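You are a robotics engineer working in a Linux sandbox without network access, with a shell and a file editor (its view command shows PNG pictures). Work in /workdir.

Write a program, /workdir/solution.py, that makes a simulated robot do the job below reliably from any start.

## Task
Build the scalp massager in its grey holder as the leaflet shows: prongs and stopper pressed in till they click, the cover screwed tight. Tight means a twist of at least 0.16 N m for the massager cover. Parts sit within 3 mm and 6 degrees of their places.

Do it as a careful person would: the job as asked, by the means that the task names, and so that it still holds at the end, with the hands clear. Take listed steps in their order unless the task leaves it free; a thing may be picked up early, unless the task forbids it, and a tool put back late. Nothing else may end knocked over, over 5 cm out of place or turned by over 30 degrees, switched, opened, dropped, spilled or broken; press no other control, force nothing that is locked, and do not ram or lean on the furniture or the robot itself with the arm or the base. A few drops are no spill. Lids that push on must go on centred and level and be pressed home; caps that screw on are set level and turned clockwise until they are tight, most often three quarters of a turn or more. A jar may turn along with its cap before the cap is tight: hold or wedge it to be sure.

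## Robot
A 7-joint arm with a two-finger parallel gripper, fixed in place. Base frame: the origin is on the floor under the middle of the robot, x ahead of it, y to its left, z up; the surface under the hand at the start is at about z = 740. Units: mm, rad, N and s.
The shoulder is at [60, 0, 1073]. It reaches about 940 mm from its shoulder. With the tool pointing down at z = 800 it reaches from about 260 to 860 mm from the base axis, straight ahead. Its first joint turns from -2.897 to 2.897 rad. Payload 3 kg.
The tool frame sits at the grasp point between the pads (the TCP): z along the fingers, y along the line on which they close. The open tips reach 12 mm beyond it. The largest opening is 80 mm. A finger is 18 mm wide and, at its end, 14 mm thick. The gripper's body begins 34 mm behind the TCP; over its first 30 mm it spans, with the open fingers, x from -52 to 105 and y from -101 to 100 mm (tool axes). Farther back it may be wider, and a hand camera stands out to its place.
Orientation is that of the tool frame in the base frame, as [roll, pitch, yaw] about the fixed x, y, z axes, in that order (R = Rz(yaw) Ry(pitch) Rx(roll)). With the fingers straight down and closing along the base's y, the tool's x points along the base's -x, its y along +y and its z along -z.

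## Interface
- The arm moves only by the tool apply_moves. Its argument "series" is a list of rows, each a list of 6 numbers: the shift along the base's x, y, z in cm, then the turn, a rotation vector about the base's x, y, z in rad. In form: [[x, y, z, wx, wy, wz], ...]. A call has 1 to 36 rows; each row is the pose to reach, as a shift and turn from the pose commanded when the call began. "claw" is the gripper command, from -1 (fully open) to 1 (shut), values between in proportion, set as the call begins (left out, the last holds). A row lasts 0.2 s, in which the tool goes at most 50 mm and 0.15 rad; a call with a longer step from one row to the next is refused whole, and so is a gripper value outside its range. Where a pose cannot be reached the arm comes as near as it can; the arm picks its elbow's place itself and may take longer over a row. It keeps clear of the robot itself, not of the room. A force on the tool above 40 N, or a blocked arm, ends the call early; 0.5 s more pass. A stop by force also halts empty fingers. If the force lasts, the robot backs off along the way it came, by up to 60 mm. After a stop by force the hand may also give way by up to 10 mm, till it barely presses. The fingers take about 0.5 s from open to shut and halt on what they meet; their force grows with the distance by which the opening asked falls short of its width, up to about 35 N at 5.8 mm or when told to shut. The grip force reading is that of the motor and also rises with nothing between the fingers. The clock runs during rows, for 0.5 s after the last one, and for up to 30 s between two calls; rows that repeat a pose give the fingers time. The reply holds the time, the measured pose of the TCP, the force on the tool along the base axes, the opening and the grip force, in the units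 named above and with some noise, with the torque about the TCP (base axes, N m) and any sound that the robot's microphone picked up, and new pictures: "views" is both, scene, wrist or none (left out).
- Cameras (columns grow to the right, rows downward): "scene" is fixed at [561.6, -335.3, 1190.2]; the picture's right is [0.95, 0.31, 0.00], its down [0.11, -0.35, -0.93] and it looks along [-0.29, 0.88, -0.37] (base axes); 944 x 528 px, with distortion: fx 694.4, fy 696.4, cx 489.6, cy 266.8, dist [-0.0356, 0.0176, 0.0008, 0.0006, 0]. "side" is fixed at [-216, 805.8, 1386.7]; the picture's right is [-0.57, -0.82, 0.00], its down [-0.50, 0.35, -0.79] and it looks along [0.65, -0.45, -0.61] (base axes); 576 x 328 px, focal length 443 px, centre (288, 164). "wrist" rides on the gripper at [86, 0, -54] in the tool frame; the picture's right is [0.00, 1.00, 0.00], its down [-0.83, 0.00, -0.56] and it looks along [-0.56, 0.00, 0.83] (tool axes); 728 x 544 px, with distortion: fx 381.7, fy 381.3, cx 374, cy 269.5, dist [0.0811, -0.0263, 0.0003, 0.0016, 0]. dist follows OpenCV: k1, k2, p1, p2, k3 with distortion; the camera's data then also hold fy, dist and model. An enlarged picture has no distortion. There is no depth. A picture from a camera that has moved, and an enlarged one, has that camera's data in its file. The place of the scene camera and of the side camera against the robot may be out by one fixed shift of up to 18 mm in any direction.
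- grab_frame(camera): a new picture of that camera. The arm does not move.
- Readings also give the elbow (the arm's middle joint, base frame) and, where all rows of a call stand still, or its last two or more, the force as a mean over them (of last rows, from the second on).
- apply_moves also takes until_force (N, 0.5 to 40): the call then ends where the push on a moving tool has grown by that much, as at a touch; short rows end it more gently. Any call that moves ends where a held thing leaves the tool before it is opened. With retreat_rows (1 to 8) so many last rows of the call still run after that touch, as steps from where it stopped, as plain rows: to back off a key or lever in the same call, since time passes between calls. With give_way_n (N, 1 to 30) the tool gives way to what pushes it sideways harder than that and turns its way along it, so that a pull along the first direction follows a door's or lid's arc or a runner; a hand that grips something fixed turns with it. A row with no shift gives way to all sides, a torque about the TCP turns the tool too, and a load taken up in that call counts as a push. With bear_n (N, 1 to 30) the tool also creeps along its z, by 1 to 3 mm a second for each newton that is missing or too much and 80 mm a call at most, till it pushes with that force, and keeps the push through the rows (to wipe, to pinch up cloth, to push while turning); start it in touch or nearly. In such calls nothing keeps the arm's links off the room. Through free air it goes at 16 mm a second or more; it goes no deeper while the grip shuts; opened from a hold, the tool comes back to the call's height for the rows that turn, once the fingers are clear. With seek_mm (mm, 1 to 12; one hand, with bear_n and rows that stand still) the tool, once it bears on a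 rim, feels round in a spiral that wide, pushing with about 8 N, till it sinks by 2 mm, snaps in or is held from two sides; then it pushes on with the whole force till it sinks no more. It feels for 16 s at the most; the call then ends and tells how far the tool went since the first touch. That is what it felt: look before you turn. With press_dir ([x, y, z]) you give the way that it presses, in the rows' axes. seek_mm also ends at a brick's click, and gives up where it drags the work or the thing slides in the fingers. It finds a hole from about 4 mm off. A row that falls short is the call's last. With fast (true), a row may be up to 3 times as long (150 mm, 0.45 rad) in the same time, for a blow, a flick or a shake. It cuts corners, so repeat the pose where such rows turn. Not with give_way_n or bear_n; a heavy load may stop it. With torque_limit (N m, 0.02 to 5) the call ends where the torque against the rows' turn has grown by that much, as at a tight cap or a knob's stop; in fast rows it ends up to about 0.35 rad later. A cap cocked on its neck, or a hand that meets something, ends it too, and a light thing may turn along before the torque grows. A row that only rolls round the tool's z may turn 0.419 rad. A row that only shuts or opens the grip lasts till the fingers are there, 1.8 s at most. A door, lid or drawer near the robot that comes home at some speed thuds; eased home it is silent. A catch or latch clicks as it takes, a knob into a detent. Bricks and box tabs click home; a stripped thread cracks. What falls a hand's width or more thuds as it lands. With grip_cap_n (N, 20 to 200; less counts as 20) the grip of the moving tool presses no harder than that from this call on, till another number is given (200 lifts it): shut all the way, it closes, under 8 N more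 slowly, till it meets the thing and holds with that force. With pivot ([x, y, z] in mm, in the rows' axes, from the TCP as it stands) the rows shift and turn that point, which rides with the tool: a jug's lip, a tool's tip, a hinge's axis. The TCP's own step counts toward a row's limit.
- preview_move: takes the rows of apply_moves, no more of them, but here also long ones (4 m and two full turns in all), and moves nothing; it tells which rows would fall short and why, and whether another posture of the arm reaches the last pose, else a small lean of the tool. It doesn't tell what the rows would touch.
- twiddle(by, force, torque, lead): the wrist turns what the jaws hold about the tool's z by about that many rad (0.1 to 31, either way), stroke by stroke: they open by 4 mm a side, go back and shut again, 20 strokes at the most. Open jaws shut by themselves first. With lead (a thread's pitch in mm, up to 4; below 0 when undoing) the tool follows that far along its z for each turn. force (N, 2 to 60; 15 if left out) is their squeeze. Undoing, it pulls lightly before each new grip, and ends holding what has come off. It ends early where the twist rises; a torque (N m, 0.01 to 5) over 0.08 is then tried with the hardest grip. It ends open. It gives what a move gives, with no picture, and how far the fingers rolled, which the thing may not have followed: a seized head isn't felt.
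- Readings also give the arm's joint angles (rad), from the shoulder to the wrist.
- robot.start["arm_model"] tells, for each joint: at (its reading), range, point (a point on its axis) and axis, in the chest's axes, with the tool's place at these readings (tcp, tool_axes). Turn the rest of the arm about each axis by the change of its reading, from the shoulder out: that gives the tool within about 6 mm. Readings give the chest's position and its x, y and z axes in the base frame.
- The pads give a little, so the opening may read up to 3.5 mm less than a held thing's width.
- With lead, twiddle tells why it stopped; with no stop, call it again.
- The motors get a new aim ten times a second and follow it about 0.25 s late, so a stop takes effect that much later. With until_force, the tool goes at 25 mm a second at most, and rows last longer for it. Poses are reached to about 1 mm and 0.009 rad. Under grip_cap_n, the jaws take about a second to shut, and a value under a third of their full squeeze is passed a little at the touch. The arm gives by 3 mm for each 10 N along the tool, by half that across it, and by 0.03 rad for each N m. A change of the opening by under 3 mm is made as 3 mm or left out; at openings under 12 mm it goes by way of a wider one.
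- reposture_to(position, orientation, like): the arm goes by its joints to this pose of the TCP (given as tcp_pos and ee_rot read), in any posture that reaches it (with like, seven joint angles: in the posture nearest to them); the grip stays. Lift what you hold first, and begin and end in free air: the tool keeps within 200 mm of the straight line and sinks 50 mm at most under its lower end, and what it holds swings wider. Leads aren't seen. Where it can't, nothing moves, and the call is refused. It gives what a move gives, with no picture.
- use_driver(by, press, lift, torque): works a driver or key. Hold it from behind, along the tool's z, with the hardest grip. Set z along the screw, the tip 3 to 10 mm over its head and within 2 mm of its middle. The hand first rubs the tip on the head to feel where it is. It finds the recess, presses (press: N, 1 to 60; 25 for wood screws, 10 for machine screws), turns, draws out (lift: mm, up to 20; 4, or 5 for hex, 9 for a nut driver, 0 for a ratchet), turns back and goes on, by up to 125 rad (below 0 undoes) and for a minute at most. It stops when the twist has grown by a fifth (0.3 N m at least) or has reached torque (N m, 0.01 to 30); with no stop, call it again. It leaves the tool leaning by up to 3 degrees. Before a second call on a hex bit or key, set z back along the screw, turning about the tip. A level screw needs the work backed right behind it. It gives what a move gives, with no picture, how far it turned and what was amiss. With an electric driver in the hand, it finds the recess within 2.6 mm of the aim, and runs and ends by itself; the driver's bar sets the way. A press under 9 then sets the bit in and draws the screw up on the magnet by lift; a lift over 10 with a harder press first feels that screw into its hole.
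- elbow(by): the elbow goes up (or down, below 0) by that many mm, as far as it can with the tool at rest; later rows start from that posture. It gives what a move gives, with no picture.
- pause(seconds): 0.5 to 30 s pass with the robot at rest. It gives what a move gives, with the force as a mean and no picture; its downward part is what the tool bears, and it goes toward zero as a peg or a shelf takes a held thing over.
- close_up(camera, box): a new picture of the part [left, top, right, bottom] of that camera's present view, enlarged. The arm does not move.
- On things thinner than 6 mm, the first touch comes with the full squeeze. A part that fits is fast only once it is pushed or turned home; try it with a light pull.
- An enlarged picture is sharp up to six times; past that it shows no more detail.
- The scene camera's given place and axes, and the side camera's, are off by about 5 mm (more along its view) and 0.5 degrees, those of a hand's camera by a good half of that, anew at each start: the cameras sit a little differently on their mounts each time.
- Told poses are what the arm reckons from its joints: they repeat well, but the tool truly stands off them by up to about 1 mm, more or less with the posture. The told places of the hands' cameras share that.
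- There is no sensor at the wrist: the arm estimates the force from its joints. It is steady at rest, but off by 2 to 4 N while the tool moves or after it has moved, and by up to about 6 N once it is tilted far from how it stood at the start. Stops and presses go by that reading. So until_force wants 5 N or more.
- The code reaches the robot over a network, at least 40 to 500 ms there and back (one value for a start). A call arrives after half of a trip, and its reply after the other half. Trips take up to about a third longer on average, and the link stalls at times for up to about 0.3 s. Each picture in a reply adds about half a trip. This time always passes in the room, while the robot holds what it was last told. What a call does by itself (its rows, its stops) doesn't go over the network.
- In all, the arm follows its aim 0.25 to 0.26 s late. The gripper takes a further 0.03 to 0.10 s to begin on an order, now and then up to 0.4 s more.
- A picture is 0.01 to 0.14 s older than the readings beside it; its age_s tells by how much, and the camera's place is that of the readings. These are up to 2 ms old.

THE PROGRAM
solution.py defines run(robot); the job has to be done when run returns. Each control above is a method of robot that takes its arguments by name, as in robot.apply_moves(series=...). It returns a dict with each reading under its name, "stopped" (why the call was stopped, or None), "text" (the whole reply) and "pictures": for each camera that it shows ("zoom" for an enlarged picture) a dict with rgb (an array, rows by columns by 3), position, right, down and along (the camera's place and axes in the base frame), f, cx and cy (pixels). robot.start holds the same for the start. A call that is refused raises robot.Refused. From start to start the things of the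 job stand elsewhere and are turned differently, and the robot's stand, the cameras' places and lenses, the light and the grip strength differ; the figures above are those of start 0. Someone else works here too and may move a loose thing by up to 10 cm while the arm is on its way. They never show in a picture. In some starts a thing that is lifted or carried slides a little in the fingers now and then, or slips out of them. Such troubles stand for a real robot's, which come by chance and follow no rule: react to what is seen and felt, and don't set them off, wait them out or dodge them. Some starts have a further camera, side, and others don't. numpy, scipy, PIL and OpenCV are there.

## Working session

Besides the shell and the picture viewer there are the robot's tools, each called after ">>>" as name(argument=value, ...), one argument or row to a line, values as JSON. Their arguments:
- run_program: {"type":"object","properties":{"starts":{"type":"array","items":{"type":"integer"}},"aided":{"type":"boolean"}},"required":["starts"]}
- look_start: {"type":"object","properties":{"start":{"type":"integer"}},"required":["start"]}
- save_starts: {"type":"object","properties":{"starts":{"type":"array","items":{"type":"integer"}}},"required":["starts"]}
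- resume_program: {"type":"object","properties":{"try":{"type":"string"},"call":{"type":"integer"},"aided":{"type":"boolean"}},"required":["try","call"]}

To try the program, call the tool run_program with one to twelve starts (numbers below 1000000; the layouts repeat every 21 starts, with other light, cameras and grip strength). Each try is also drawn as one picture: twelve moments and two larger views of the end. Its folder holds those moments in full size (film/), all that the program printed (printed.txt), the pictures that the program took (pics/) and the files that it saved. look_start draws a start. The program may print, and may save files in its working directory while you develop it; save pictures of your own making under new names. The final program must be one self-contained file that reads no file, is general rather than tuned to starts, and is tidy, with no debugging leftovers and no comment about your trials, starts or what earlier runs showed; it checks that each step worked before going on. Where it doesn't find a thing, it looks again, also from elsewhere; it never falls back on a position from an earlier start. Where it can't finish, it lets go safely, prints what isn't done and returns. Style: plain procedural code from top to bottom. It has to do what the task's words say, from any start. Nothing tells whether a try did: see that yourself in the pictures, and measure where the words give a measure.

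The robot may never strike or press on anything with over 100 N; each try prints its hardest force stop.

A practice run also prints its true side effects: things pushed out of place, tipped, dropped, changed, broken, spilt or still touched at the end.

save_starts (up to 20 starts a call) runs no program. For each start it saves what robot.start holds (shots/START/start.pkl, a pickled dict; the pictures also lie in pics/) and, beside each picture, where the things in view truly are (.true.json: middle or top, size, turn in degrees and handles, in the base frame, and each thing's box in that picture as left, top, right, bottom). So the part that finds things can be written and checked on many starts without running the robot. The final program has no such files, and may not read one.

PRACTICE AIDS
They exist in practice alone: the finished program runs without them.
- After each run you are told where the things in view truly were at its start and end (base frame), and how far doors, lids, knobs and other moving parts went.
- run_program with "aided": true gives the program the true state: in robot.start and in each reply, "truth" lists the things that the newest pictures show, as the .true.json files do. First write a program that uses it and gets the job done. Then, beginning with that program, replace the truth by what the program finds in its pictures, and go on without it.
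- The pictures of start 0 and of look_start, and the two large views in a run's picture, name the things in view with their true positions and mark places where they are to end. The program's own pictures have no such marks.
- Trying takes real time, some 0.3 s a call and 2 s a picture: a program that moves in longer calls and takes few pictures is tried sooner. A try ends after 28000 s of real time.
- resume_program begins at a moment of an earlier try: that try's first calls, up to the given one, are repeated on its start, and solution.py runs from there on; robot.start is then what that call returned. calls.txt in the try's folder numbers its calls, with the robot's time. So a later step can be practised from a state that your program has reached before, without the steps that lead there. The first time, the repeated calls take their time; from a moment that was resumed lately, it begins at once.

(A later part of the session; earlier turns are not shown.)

```bash
cd /workdir; ls; ls dev; wc -l dev/*.py
```

```text
__pycache__
dev
pics
runs
shots
solution.py
start0
a_head.py
b_kin.py
c_shapes.py
ch.py
collect.py
d_vision.py
e_search.py
ed.py
f_room.py
g_motion.py
h_survey.py
i_grasps.py
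j_handling.py
k_job.py
lib.py
lint.py
lm.py
meas.py
meas2.py
meas3.py
meas4.py
mk.sh
mont.py
sol_025.txt
sv.py
t1.py
t2.py
t3.py
t4.py
t5.py
t6.py
t7.py
t8.py
t9.py
tr.sh
x0.py
z_cal.py
z_log.py
z_res.py
z_survey.py
z_x1.py
    93 dev/a_head.py
    64 dev/b_kin.py
   120 dev/c_shapes.py
    20 dev/ch.py
    28 dev/collect.py
   180 dev/d_vision.py
   201 dev/e_search.py
     6 dev/ed.py
   158 dev/f_room.py
   106 dev/g_motion.py
   165 dev/h_survey.py
   275 dev/i_grasps.py
   324 dev/j_handling.py
   355 dev/k_job.py
    36 dev/lib.py
    22 dev/lint.py
     7 dev/lm.py
    25 dev/meas.py
    19 dev/meas2.py
    54 dev/meas3.py
    24 dev/meas4.py
    10 dev/mont.py
     9 dev/sv.py
    20 dev/t1.py
    31 dev/t2.py
    32 dev/t3.py
    48 dev/t4.py
    29 dev/t5.py
    15 dev/t6.py
    22 dev/t7.py
    10 dev/t8.py
    10 dev/t9.py
    59 dev/x0.py
    29 dev/z_cal.py
    33 dev/z_log.py
     5 dev/z_res.py
     8 dev/z_survey.py
    16 dev/z_x1.py
  2668 total
```

```bash
cd /workdir; cat dev/a_head.py dev/b_kin.py dev/c_shapes.py
```

```text
"""Build the scalp massager in its holder: plate, five prongs, tank, cover, stopper.

Lengths are in mm, and poses are 4 x 4 matrices in the base frame.
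"""
import itertools
from contextlib import suppress
from functools import cache

import cv2
import numpy as np
from scipy.ndimage import binary_erosion, map_coordinates
from scipy.spatial.transform import Rotation

TABLE = 740.0
UP = np.array([0.0, 0.0, 1.0])

arm = {}     # the robot, its model and its latest readings
world = {}   # what the pictures have shown so far


class Trouble(Exception):
    """A step did not go as planned; it may be tried again after a new look."""


# ---------------------------------------------------------------- poses

def pose(position=(0, 0, 0), axes=np.eye(3)):
    result = np.eye(4)
    result[:3, :3], result[:3, 3] = axes, position
    return result


def turn(axis, degrees):
    return pose(axes=cv2.Rodrigues(np.radians(degrees) * np.eye(3)['xyz'.index(axis)])[0])


def flat(x, y, z, yaw=0.0):
    return pose((x, y, z)) @ turn('z', yaw)


def raised(place, height):
    return pose(UP * height) @ place


def apply(place, points):
    """Points in the frame of one pose, or of each of a stack of poses, in base coordinates."""
    points = np.asarray(points, float)
    origin = place[..., :3, 3] if points.ndim == 1 else place[..., None, :3, 3]
    return points @ np.swapaxes(place[..., :3, :3], -1, -2) + origin


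def inv(place):
    return np.linalg.inv(place)


def unit(vector):
    return vector / (np.linalg.norm(vector, axis=-1, keepdims=True) + 1e-12)


def bearing(vector):
    return np.degrees(np.arctan2(vector[1], vector[0]))


def heading(yaw):
    return turn('z', yaw)[:3, 0]


def apart(one, other):
    """The distance (mm) and the angle (rad) between two poses."""
    angle = Rotation.from_matrix(one[:3, :3] @ other[:3, :3].T).magnitude()
    return np.linalg.norm(one[:3, 3] - other[:3, 3]), angle


def lean(place):
    """Degrees between a pose's z axis and the vertical."""
    return np.degrees(np.arccos(np.clip(place[2, 2], -1, 1)))


def hand_down(position, yaw, tilt=0.0, roll=0.0):
    """A tool pose with the fingers down and the camera toward yaw; a tilt above 0 raises the camera."""
    return flat(*position, yaw) @ turn('x', 180 + roll) @ turn('y', tilt)


def between(start, end, shares):
    """Poses on the straight way from start to end."""
    shares = np.asarray(shares, float)[:, None]
    spin = Rotation.from_matrix(end[:3, :3] @ start[:3, :3].T).as_rotvec()
    result = np.tile(start, (len(shares), 1, 1))
    result[:, :3, :3] = Rotation.from_rotvec(shares * spin).as_matrix() @ start[:3, :3]
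    result[:, :3, 3] += shares * (end[:3, 3] - start[:3, 3])
    return result


# ---------------------------------------------------------------- the arm's kinematics

def learn_arm(start):
    model = start['arm_model']
    chest = pose(start['chest position'], np.array(start['chest axes']).T)
    arm['zero'] = np.array(model['at'])
    arm['low'], arm['high'] = np.array(model['range']).T
    arm['points'] = apply(chest, model['point'])
    arm['axes'] = unit(np.array(model['axis']) @ chest[:3, :3].T)
    arm['zero tool'] = pose(start['tcp_pos'], Rotation.from_euler('xyz', start['ee_rot']).as_matrix())


def forward(joints):
    """For a stack of postures: a point on each joint's axis, the axes, and the tool poses."""
    link = np.tile(np.eye(4), (len(joints), 1, 1))
    points, axes = [], []
    for j, (point, axis) in enumerate(zip(arm['points'], arm['axes'])):
        points.append(apply(link, point))
        axes.append(link[:, :3, :3] @ axis)
        step = np.tile(np.eye(4), (len(joints), 1, 1))
        step[:, :3, :3] = Rotation.from_rotvec((joints[:, j] - arm['zero'][j])[:, None] * axis).as_matrix()
        step[:, :3, 3] = point - step[:, :3, :3] @ point
        link = link @ step
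    return np.stack(points, 1), np.stack(axes, 1), link @ arm['zero tool']


def joint_room(joints):
    """How far each posture stays from the joints' ends and from a stretched elbow (rad)."""
    room = np.minimum(joints - arm['low'], arm['high'] - joints).min(-1)
    return np.minimum(room, joints[..., 3] - 0.5)


def solve(targets, joints, steps=8, relax=False):
    """Postures for a stack of tool poses by the least joint motion, and whether they get there.

    With relax, the spare freedom is used to keep the joints off their ends and the elbow up.
    """
    joints = np.array(joints, float)
    for step in range(steps + 1):
        points, axes, tools = forward(joints)
        spin = Rotation.from_matrix(targets[..., :3, :3] @ np.swapaxes(tools[:, :3, :3], 1, 2)).as_rotvec()
        error = np.c_[(targets[..., :3, 3] - tools[:, :3, 3]) / 300, spin]
        if step == steps:
            return joints, np.linalg.norm(error, axis=1) < 0.004
        jacobian = np.concatenate([np.cross(axes, tools[:, None, :3, 3] - points) / 300, axes], 2)
        across = np.swapaxes(jacobian, 1, 2)
        inverse = jacobian @ np.linalg.inv(across @ jacobian + 0.001 * np.eye(6))
        change = (inverse @ error[..., None])[..., 0]
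        if relax and step < steps - 6:
            wish = np.exp(4 * (arm['low'] - joints)) - np.exp(4 * (joints - arm['high']))
            wish[:, 2] -= 0.08 * joints[:, 2]
            change += wish - (inverse @ across @ wish[..., None])[..., 0]
        change /= np.maximum(1, np.abs(change).max(1, keepdims=True) / 0.4)
        joints = np.clip(joints + change, arm['low'], arm['high'])


def seed_postures(target):
    swing = np.radians(bearing(target[:3, 3] - arm['points'][0]))
    seeds = [[swing + side, 0.5, -1.2 * side, 1.9, bend, 0.8, roll]
             for side, bend in ((0, 0), (0.6, 1.2), (-0.6, -1.2), (0.5, -1.2), (-0.5, 1.2))
             for roll in (1.0, -1.0, -2.8)]
    return np.array(seeds + [arm['joints']])



# ---------------------------------------------------------------- shapes

def turned(profile, x=0.0, y=0.0):
    """A round solid about an upright axis, from rows of (z, inner radius, outer radius)."""
    return {'middle': (x, y), 'half': (1, 1), 'round': True, 'profile': np.array(profile, float)}


def disc(radius, z, x=0.0, y=0.0):
    return turned([(z, 0, radius), (z + 0.1, 0, radius)], x, y)


def box(x, y, z, hollow=False):
    """A box from the ranges of its coordinates; a hollow one cuts into the solids listed before it."""
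    return {'middle': (np.mean(x), np.mean(y)), 'half': (np.ptp(x) / 2, np.ptp(y) / 2), 'round': False,
            'profile': np.array([(min(z), hollow, 1), (max(z), hollow, 1)], float)}


HOLES = [(0, 0), (16.3, 16.3), (-16.3, 16.3), (-16.3, -16.3), (16.3, -16.3)]
SEAT = 44.0          # the plate's underside above the holder's
FLOOR = 4.6          # the plate's floor above its underside
PRONG_LENGTH = 32.5  # from the collar to the tip
STOPPER_ON_BLOCK = flat(102, 0, 40)

# A part's z axis points up once it is built in, and its origin lies in the face that it then rests on.
SHAPES = {
    'holder': [box((-55.6, 55.6), (-55.6, 55.6), (0.8, 4.9)),
               turned([(4.9, 36, 47.8), (SEAT, 36, 47.8), (SEAT, 41.7, 47.8), (48.2, 41.7, 47.8), (49, 41.7, 46.6)]),
               box((-50, 50), (-8.3, 8.3), (SEAT, 50), hollow=True)],
    'plate': [turned([(0, 0, 39.6), (1.2, 0, 40.7), (FLOOR, 0, 40.7), (FLOOR, 34.8, 36.4), (14.6, 34.8, 36.4)]),
              box((43, 55.2), (-6, 6), (0, 14.5)), box((-55.2, -43), (-6, 6), (0, 14.5)),
              box((-44, 44), (-6, 6), (0, FLOOR))],
    'prong': [turned([(-30.8, 0, 1.8), (-30, 0, 2.5), (-27.5, 0, 3.5), (-12, 0, 4.8), (0, 0, 4.8), (0, 0, 7.0),
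                      (3.5, 0, 7.1), (3.5, 0, 5.5), (15.9, 0, 5.5), (16.6, 0, 4.9)])],
    'tank': [turned([(0, 0, 32.4), (1.3, 0, 33.55), (38, 0, 33.55), (46, 0, 10.6), (72, 0, 10.6)])],
    'cover': [turned([(0, 37.5, 41), (6, 37.5, 40.5), (40, 37.5, 40.4), (42.2, 35, 39.3), (50, 12.6, 21.6),
                      (66.7, 12.6, 21.6), (67.6, 12.6, 20.8)])],
    'stopper': [turned([(-8, 0, 4.8), (-6, 0, 6.5), (0, 0, 6.5), (0, 0, 10.45), (13, 0, 10.45), (13.9, 0, 9.4)])],
    'block': [box((-88, 122), (-28, 28), (0, 3)), box((-88, 122), (-21, 21), (3, 40))],
    'leaflet': [box((-210, 210), (0, 2), (0, 297))],
    'plate holes': [disc(5.15, FLOOR, *hole) for hole in HOLES],
    'block holes': [disc(5.15, 40, 34 * k) for k in range(-2, 3)],
    'tank mouth': [disc(7.0, 72)],
}
SHAPES['head'] = [turned(SHAPES['prong'][0]['profile'][5:])]
SHAPES['heads'] = [turned(SHAPES['head'][0]['profile'] + (FLOOR, 0, 0), *hole) for hole in HOLES]

HAND_BODY = [box((-17, 17), (-100, 100), (-60, -34)), box((-25, 25), (-100, 100), (-100, -60)),
             box((-52, -17), (-16, 16), (-80, -45)), box((17, 76), (-10, 10), (-90, -62)),
             box((76, 98), (-13, 13), (-81, -49)), box((98, 108), (-13, 13), (-75, -57)),
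             box((-42, 42), (-95, 95), (-160, -100))]


def fingers(opening):
    return [box((-9.5, 9.5), (side * opening / 2, side * (opening / 2 + thickness)), z)
            for side in (-1, 1)
            for thickness, z in ((15, (-6, 12)), (18.5, (-11, -6)), (22, (-17, -11)), (25.5, (-34, -17)))]


def inside(solids, points):
    result = np.zeros(points.shape[:-1], bool)
    for solid in solids:
        z, inner, outer = solid['profile'].T
        level = (points[..., 2] >= z[0]) & (points[..., 2] <= z[-1])
        some = points[level]
        across = np.abs(some[:, :2] - solid['middle']) / solid['half']
        size = np.hypot(*across.T) if solid['round'] else np.maximum(*across.T)
        result[level] = np.where(size < np.interp(some[:, 2], z, outer),
                                 size >= np.interp(some[:, 2], z, inner), result[level])
    return result


def corners(solid):
    """The solid's surface as a grid of vertices: along its profile, and round its axis."""
    rows = solid['profile']
    path = np.r_[rows[:, [2, 0]], rows[::-1, [1, 0]]]
    path = path[np.abs(path - np.roll(path, 1, 0)).sum(1) > 0]
    angles = np.linspace(0, 2 * np.pi, 60, endpoint=False)
    ring = np.c_[np.cos(angles), np.sin(angles)] if solid['round'] else [(1, 1), (-1, 1), (-1, -1), (1, -1)]
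    xy = path[:, None, :1] * np.multiply(ring, solid['half']) + solid['middle']
    return np.dstack([xy, np.repeat(path[:, 1:], len(ring), 1)])


@cache
def creases(kind):
    """Points on the edges between a shape's facets: place, direction, and both facets' normals."""
    found = []
    for grid in map(corners, SHAPES[kind]):
        onward, around = np.roll(grid, -1, 0) - grid, np.roll(grid, -1, 1) - grid
        normals = unit(np.cross(around + np.roll(around, -1, 0), onward))
        for edges, axis in ((onward, 1), (around, 0)):
            flats = [a.reshape(-1, 3) for a in (grid, edges, normals, np.roll(normals, 1, axis))]
            for k, (start, edge, one, other) in enumerate(zip(*flats)):
                share = np.linalg.norm(edge) / 2.0
                count = round(share) if share > 1 else int(k * share % 1 < share)
                found += [(start + edge * (i + 0.5) / count, unit(edge), one, other) for i in range(count)]
    points, _, one, other = found = np.array(found).swapaxes(0, 1)
    return found[:, inside(SHAPES[kind], points - 0.03 * (one + other))]


@cache
def skin(kind):
    """Points a millimetre apart all over a shape's surface."""
    vertices = np.concatenate([corners(solid).reshape(-1, 3) for solid in SHAPES[kind]])
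    axes = [np.linspace(low + 0.01, high - 0.01, int(high - low) + 2)
            for low, high in zip(vertices.min(0), vertices.max(0))]
    grid = np.stack(np.meshgrid(*axes), -1)
    filled = inside(SHAPES[kind], grid)
    return grid[filled & ~binary_erosion(filled)]


def box_skin(boxes, spacing):
    found = []
    for vertices in (corners(solid).reshape(-1, 3) for solid in boxes):
        low, high = vertices.min(0), vertices.max(0)
        axes = [np.linspace(a, b, int((b - a) / spacing) + 2) for a, b in zip(low, high)]
        grid = np.stack(np.meshgrid(*axes), -1).reshape(-1, 3)
        found.append(grid[((grid == low) | (grid == high)).any(1)])
    return np.concatenate(found)
```

```bash
cd /workdir; cat dev/k_job.py
```

```text
# ---------------------------------------------------------------- the steps of the leaflet

TANK_SEAT = 5.0       # heights above the plate's underside: the tank's foot,
COVER_START = 11.5    # the cover's rim where the thread begins,
COVER_SEAT = 5.0      # and where it is tight
PITCH = 3.0
TWIST = 0.45          # N m; tight is 0.16 or more


def built(*kinds):
    return [thing for thing in known(*kinds) if thing['set']]


def atop(kind, height):
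    """The pose so far above a part that is built in."""
    return raised(built(kind)[0]['place'], height)


def refit(thing, picture, look_for=None, spread=(1.5, 1.5, 0.3, 0, 0, 1)):
    """Correct the place of a thing by a close picture. Gives how well the picture shows it."""
    others = known(but=thing) + ([carried()] if holding() else [])
    if look_for == 'heads':
        others = [other for other in others if other['kind'] != 'prong']
    place, quality = fit(look_for or thing['kind'], thing['place'], [picture], spread, others, 4)
    dbg('  refit', look_for or thing['kind'], show(thing['place']), '->', show(place), round(quality, 2))  # DEV
    if quality > 0.45:
        thing['place'] = place
    return quality


def locate(kind, picture, look_for=None):
    """Correct the place of the built-in part that the next one goes into."""
    if refit(built(kind)[0], picture, look_for) < 0.25:
        raise Trouble(f'the {kind} is not in its place any more')


def confirm(part, seat, picture, tolerance):
    """Count a part as built in if a picture shows it level in its seat, at most tolerance too high."""
    kind = part['kind']
    part['place'] = flat(*part['place'][:3, 3], bearing(part['place'][:3, 0]))
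    quality = refit(part, picture, spread=(2, 2, 3, 0, 0, 2))
    offset = (part['place'] - seat)[:3, 3]
    part['set'] = quality > 0.55 and np.linalg.norm(offset) < 4 and offset[2] < tolerance
    if not part['set']:
        part['place'], quality = fit(kind, part['place'], [picture], (5, 5, 5, 6, 6, 6), known(but=part), 8)
        dbg('  askew', show(part['place']), round(quality, 2))  # DEV
        if quality < CONVINCING[kind]:
            forget(part)
        raise Trouble(f'the {kind} does not sit in its place')


def hover_over(point, opening):
    """Bring the upright hand to where it can go straight down to a point, and take a picture."""
    options = [{'route': [raised(tool, HOVER), tool], 'opening': opening, 'cost': 0}
               for tool in (hand_down(point, yaw) for yaw in range(0, 360, 15))]
    build_roofs(but=[part for part in loose() if np.linalg.norm((middle_of(part) - point)[:2]) < 40])
    plan = choose(options)
    if plan is None:
        raise Trouble('the hand cannot get over the holder')
    set_opening(opening)
    build_roofs()
    travel(plan['joints'])
    return look()


def prongs_by_holder(least, most):
    return [prong for prong in loose('prong') if prong['place'][2, 3] < TABLE + 25
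            and least <= np.linalg.norm((middle_of(prong) - world['middle'])[:2]) < most]


def clear_holder():
    """Prongs that lie close to the holder would be harder to get at once the plate is in."""
    world['clearings'] -= 1
    review()
    if not loosen(prongs_by_holder(30, 85)):
        world['clearings'] = 0


def in_hole(hole):
    """The pose of a prong that is in this hole of the plate."""
    return built('plate')[0]['place'] @ pose((*hole, FLOOR))


def empty_holes():
    return [hole for hole in HOLES if not near(built('prong'), 'prong', in_hole(hole))]


def inspect_plate(plate, hole=(0, 0)):
    """From over a hole, check that the plate sits in the holder, and note the prongs that stand in it."""
    seat = atop('holder', SEAT)
    picture = hover_over(apply(pose(seat[:3, 3], plate['place'][:3, :3]), (*hole, 38)), 0)
    confirm(plate, seat, picture, 1.3)
    for hole in empty_holes():
        prong = {'kind': 'prong', 'place': in_hole(hole), 'set': True}
        if refit(prong, picture, 'head', (0.7, 0.7, 3, 0, 0, 0)) > 0.6:
            world['things'].append(prong)


def place_plate():
    review()
    for prong in prongs_by_holder(0, 30):
        fish_out(prong)
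    seat = atop('holder', SEAT)
    fetch('plate', seat)
    _, spin = carry_to(seat)
    lower_into(seat @ spin, ring_of(1.8))
    plate = let_go(RELEASE['plate'])
    for prong in built('prong'):   # they have ridden along
        forget(prong)
    inspect_plate(plate)


def place_prong():
    hole = empty_holes()[0]
    depth = pose((0, 0, PRONG_LENGTH - 9))
    fetch('prong', in_hole(hole) @ depth)
    picture, spin = carry_to(in_hole(hole) @ depth)
    locate('plate', picture)
    ahead, aside = (heading(bearing(arm['tool'][:3, 0]) + angle) for angle in (0, 90))
    lower_into(in_hole(hole) @ depth @ spin, [3 * ahead, -3 * ahead, 3 * aside, -3 * aside, 6 * ahead, -6 * ahead], 0)
    forget(let_go(RELEASE['prong']))
    inspect_plate(built('plate')[0], hole)
    if hole in empty_holes():
        raise Trouble('the prong does not stand in its hole')


def press(part, forces):
    """Press on a part with the shut fingers, harder each time till it clicks. Gives how much too high it then felt."""
    top = apply(part['place'], (0, 0, SHAPES[part['kind']][0]['profile'][-1, 0] + 12.3))
    if np.linalg.norm(arm['tool'][:3, 3] - top - HOVER * UP) > 12 or arm['opening'] > 2:
        hover_over(top + 4 * UP, 0)
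    tool, clicks = pose(top, arm['tool'][:3, :3]), arm['clicks']
    for force in forces:
        settle(raised(tool, 7), 12)
        glide(raised(tool, -18), 1, until_force=force)
        dbg('  pressed', force, 'left', round(arm['tool'][2, 3] - tool[2, 3], 1))  # DEV
        if arm['clicks'] > clicks:
            break
    height = arm['tool'][2, 3] - top[2]
    glide(raised(tool, HOVER), 12)
    return height


def press_home():
    """Press in the stopper, or else the prongs from the last one back, till there is a click."""
    parts, clicks = built('stopper') or built('prong')[::-1], arm['clicks']
    for part in parts:
        press(part, (22, 28, 34, 34))
        if arm['clicks'] > clicks:
            return
    for part in parts:
        part['set'] = False
        if part['kind'] == 'prong':   # the next look at the plate tells which holes are filled
            forget(part)
    raise Trouble(f"the {parts[0]['kind']} does not click in")


def place_tank():
    fetch('tank', atop('plate', TANK_SEAT))
    picture, spin = carry_to(atop('plate', TANK_SEAT))
    locate('plate', picture, 'heads')
    seat = atop('plate', TANK_SEAT)
    lower_into(seat @ spin, ring_of(0.8) + ring_of(1.6))
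    tank = let_go(RELEASE['tank'])
    tank['place'][2, 3] = seat[2, 3]
    height = press(tank, [10])
    confirm(tank, seat, look(), 2)
    if height > 1.5:
        tank['set'] = False
        raise Trouble('the tank stands too high')


def place_cover():
    fetch('cover', atop('plate', COVER_START))
    picture, spin = carry_to(atop('plate', COVER_START))
    locate('tank', picture)
    seat = atop('plate', COVER_START)
    seat[:2, 3] = (seat + atop('tank', 0))[:2, 3] / 2
    lower_into(seat @ spin, ring_of(1.5))
    cover = let_go(RELEASE['cover'])
    confirm(cover, seat, hover_over(apply(seat, (0, 0, 82)), RELEASE['cover']), 3)


def turn_knob(angle, torque):
    """Turn the cover clockwise, bearing down so that the ears stay in their notches. Tells whether the twist rose."""
    if not arm['low'][6] + 0.3 < arm['joints'][6] + angle < arm['high'][6] - 0.3:
        start = arm['low'][6] + 0.7 if angle > 0 else arm['high'][6] - 0.7
        wound_back = [arm['tool'] @ turn('z', share * np.degrees(start - arm['joints'][6])) for share in (0.5, 1)]
        set_opening(RELEASE['cover'])
        for tool in wound_back:
            settle(tool, within=1)
    if not grip_is(KNOBS['cover'][1]):
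        set_opening(0)
        if not grip_is(KNOBS['cover'][1]):
            raise Trouble('the knob of the cover is not between the fingers')
        stay(4, bear_n=12)
    rows = [[0, 0, 0, 0, 0, -angle * k / 36] for k in range(1, 37)]
    reason = note(arm['robot'].apply_moves(series=rows, bear_n=12, torque_limit=torque))['stopped']
    dbg('  turned', angle, (reason or '')[:40], arm['tool'][:3, 3], arm['joints'][6])  # DEV
    return 'torque' in (reason or '')


def tighten(height):
    """Run the cover down from this height, then slowly till it stops twice at one place; one stop may be noise."""
    for _ in range(int((height - 1) * np.pi / PITCH)):
        turn_knob(2, TWIST)
    stopped = False
    for _ in range(16):
        before, stopped_before = arm['joints'][6], stopped
        stopped = turn_knob(0.55, TWIST)
        if stopped and stopped_before and abs(arm['joints'][6] - before) < 0.12:
            return True
    return False


def cover_height(cover):
    return (cover['place'] - atop('plate', COVER_SEAT))[2, 3]


def reach_knob(cover):
    """Put the open fingers round the knob of the cover."""
    top = apply(cover['place'], (0, 0, 82))
    if np.linalg.norm(arm['tool'][:3, 3] - top - HOVER * UP) > 12 or arm['opening'] < 50:
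        refit(cover, hover_over(top, RELEASE['cover']))
    tool = pose(apply(cover['place'], (0, 0, 65.5)), arm['tool'][:3, :3])
    settle(raised(tool, 25))
    if feel_down(tool, 8) > 2.5:
        raise Trouble('the fingers do not get round the knob of the cover')


def leave_knob(cover):
    """Let go of the knob, and see how high the cover now stands."""
    set_opening(RELEASE['cover'])
    glide(raised(arm['tool'], HOVER + 17), 12)
    picture = look()
    guesses = [atop('plate', height) for height in (COVER_SEAT, COVER_START)]
    fits = [fit('cover', guess, [picture], (1.5, 1.5, 3, 0, 0, 0), known(but=cover), 4) for guess in guesses]
    dbg('  cover', [(show(place), round(quality, 2)) for place, quality in fits])  # DEV
    refit(built('holder')[0], picture, spread=(1.5, 1.5, 0, 0, 0, 0))
    cover['place'] = atop('holder', max(fits, key=second)[0][2, 3] - TABLE)   # a new grip centres it if it stands askew


def screw_cover():
    """Screw the cover tight; if it binds while still high, turn it back so that it starts anew."""
    cover = built('cover')[0]
    reach_knob(cover)
    try:
        bound = tighten(cover_height(cover))
    finally:
        leave_knob(cover)
    cover['tight'] = bound and cover_height(cover) < 2
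    if bound and not cover['tight']:
        reach_knob(cover)
        try:
            for _ in range(4):
                turn_knob(-2, 2)
        finally:
            leave_knob(cover)
    if not cover['tight']:
        raise Trouble('the cover is not screwed home')


def place_stopper():
    fetch('stopper', atop('tank', 73))
    picture, spin = carry_to(atop('tank', 73))
    refit(built('tank')[0], picture, 'tank mouth')
    seat, clicks = atop('tank', 73), arm['clicks']
    lower_into(seat @ spin, ring_of(1.2) + ring_of(2.4))
    stopper = let_go(RELEASE['stopper'])
    stopper['set'] = arm['clicks'] > clicks
    if not stopper['set']:
        confirm(stopper, seat, hover_over(apply(seat, (0, 0, 30)), 0), 3)


def recover():
    """After a step that went wrong, empty the hand and see how the plate stands, if it is in plain view."""
    stay(2)
    rise(min(arm['tool'][2, 3] + HOVER, 930))
    if holding():
        park()
    arm.update(load=None, troubled=False)
    tank_away = any(np.linalg.norm((middle_of(tank) - world['middle'])[:2]) > 70 for tank in known('tank'))
    if built('plate') and tank_away:
        inspect_plate(built('plate')[0])


def next_step():
    """What is to be done next, going by what is built so far; None at the end."""
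    needs = [(arm['troubled'], recover),
             (not world.get('surveyed'), survey),
             (world.get('clearings'), clear_holder),
             (not built('plate'), place_plate),
             (arm['clicks'] < len(built('prong', 'stopper')), press_home),
             (len(built('prong')) < len(HOLES), place_prong),
             (not built('tank'), place_tank),
             (not built('cover'), place_cover),
             (not all(cover.get('tight') for cover in built('cover')), screw_cover),
             (not built('stopper'), place_stopper)]
    return next((step for needed, step in needs if needed), None)


def hopeless(setbacks):
    """Too many setbacks in all, or the same one again and again."""
    return len(setbacks) >= 30 or (len(setbacks) >= 6 and len(set(setbacks[-6:])) == 1)


def withdraw():
    """Leave the hand empty and clear of everything."""
    if holding():
        with suppress(Trouble, arm['robot'].Refused):
            rise(930)
            park()
    if holding():
        glide(raised(arm['tool'], TABLE - arm['tool'][2, 3]), 4, until_force=6)
        let_go(arm['opening'] + 12)
    rise(1000)


def report():
    covers = built('cover')
    done = {'the plate is not in the holder': built('plate'),
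            'not all prongs are in': len(built('prong')) == len(HOLES),
            'the tank is not on': built('tank'),
            'the cover is not screwed tight': covers and covers[0].get('tight'),
            'the stopper is not in': built('stopper'),
            f"{arm['clicks']} of the 6 clicks were heard": arm['clicks'] >= 6}
    missing = [text for text, fact in done.items() if not fact]
    print(f"Not done: {'; '.join(missing)}." if missing else 'The massager is built.')


def work():
    """Take the steps in their order; after a setback, look again and go on from how things stand."""
    setbacks = []
    while (step := next_step()) and not hopeless(setbacks):
        try:
            step()
        except (Trouble, arm['robot'].Refused) as trouble:
            dbg('TROUBLE', step.__name__, trouble)  # DEV
            print(f"{step.__name__.replace('_', ' ')}: {trouble}")
            setbacks.append(str(trouble))
            arm['troubled'] = True


def run(robot):
    arm.update(robot=robot, mount=np.eye(4), gain=1.0, load=None, clicks=0, troubled=False,
               refused=[], failed=[], mistaken=[], missed=[], handled=set())
    world['things'] = []
    learn_arm(robot.start)
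    note(robot.start)
    work()
    with suppress(robot.Refused):
        withdraw()
    report()
```

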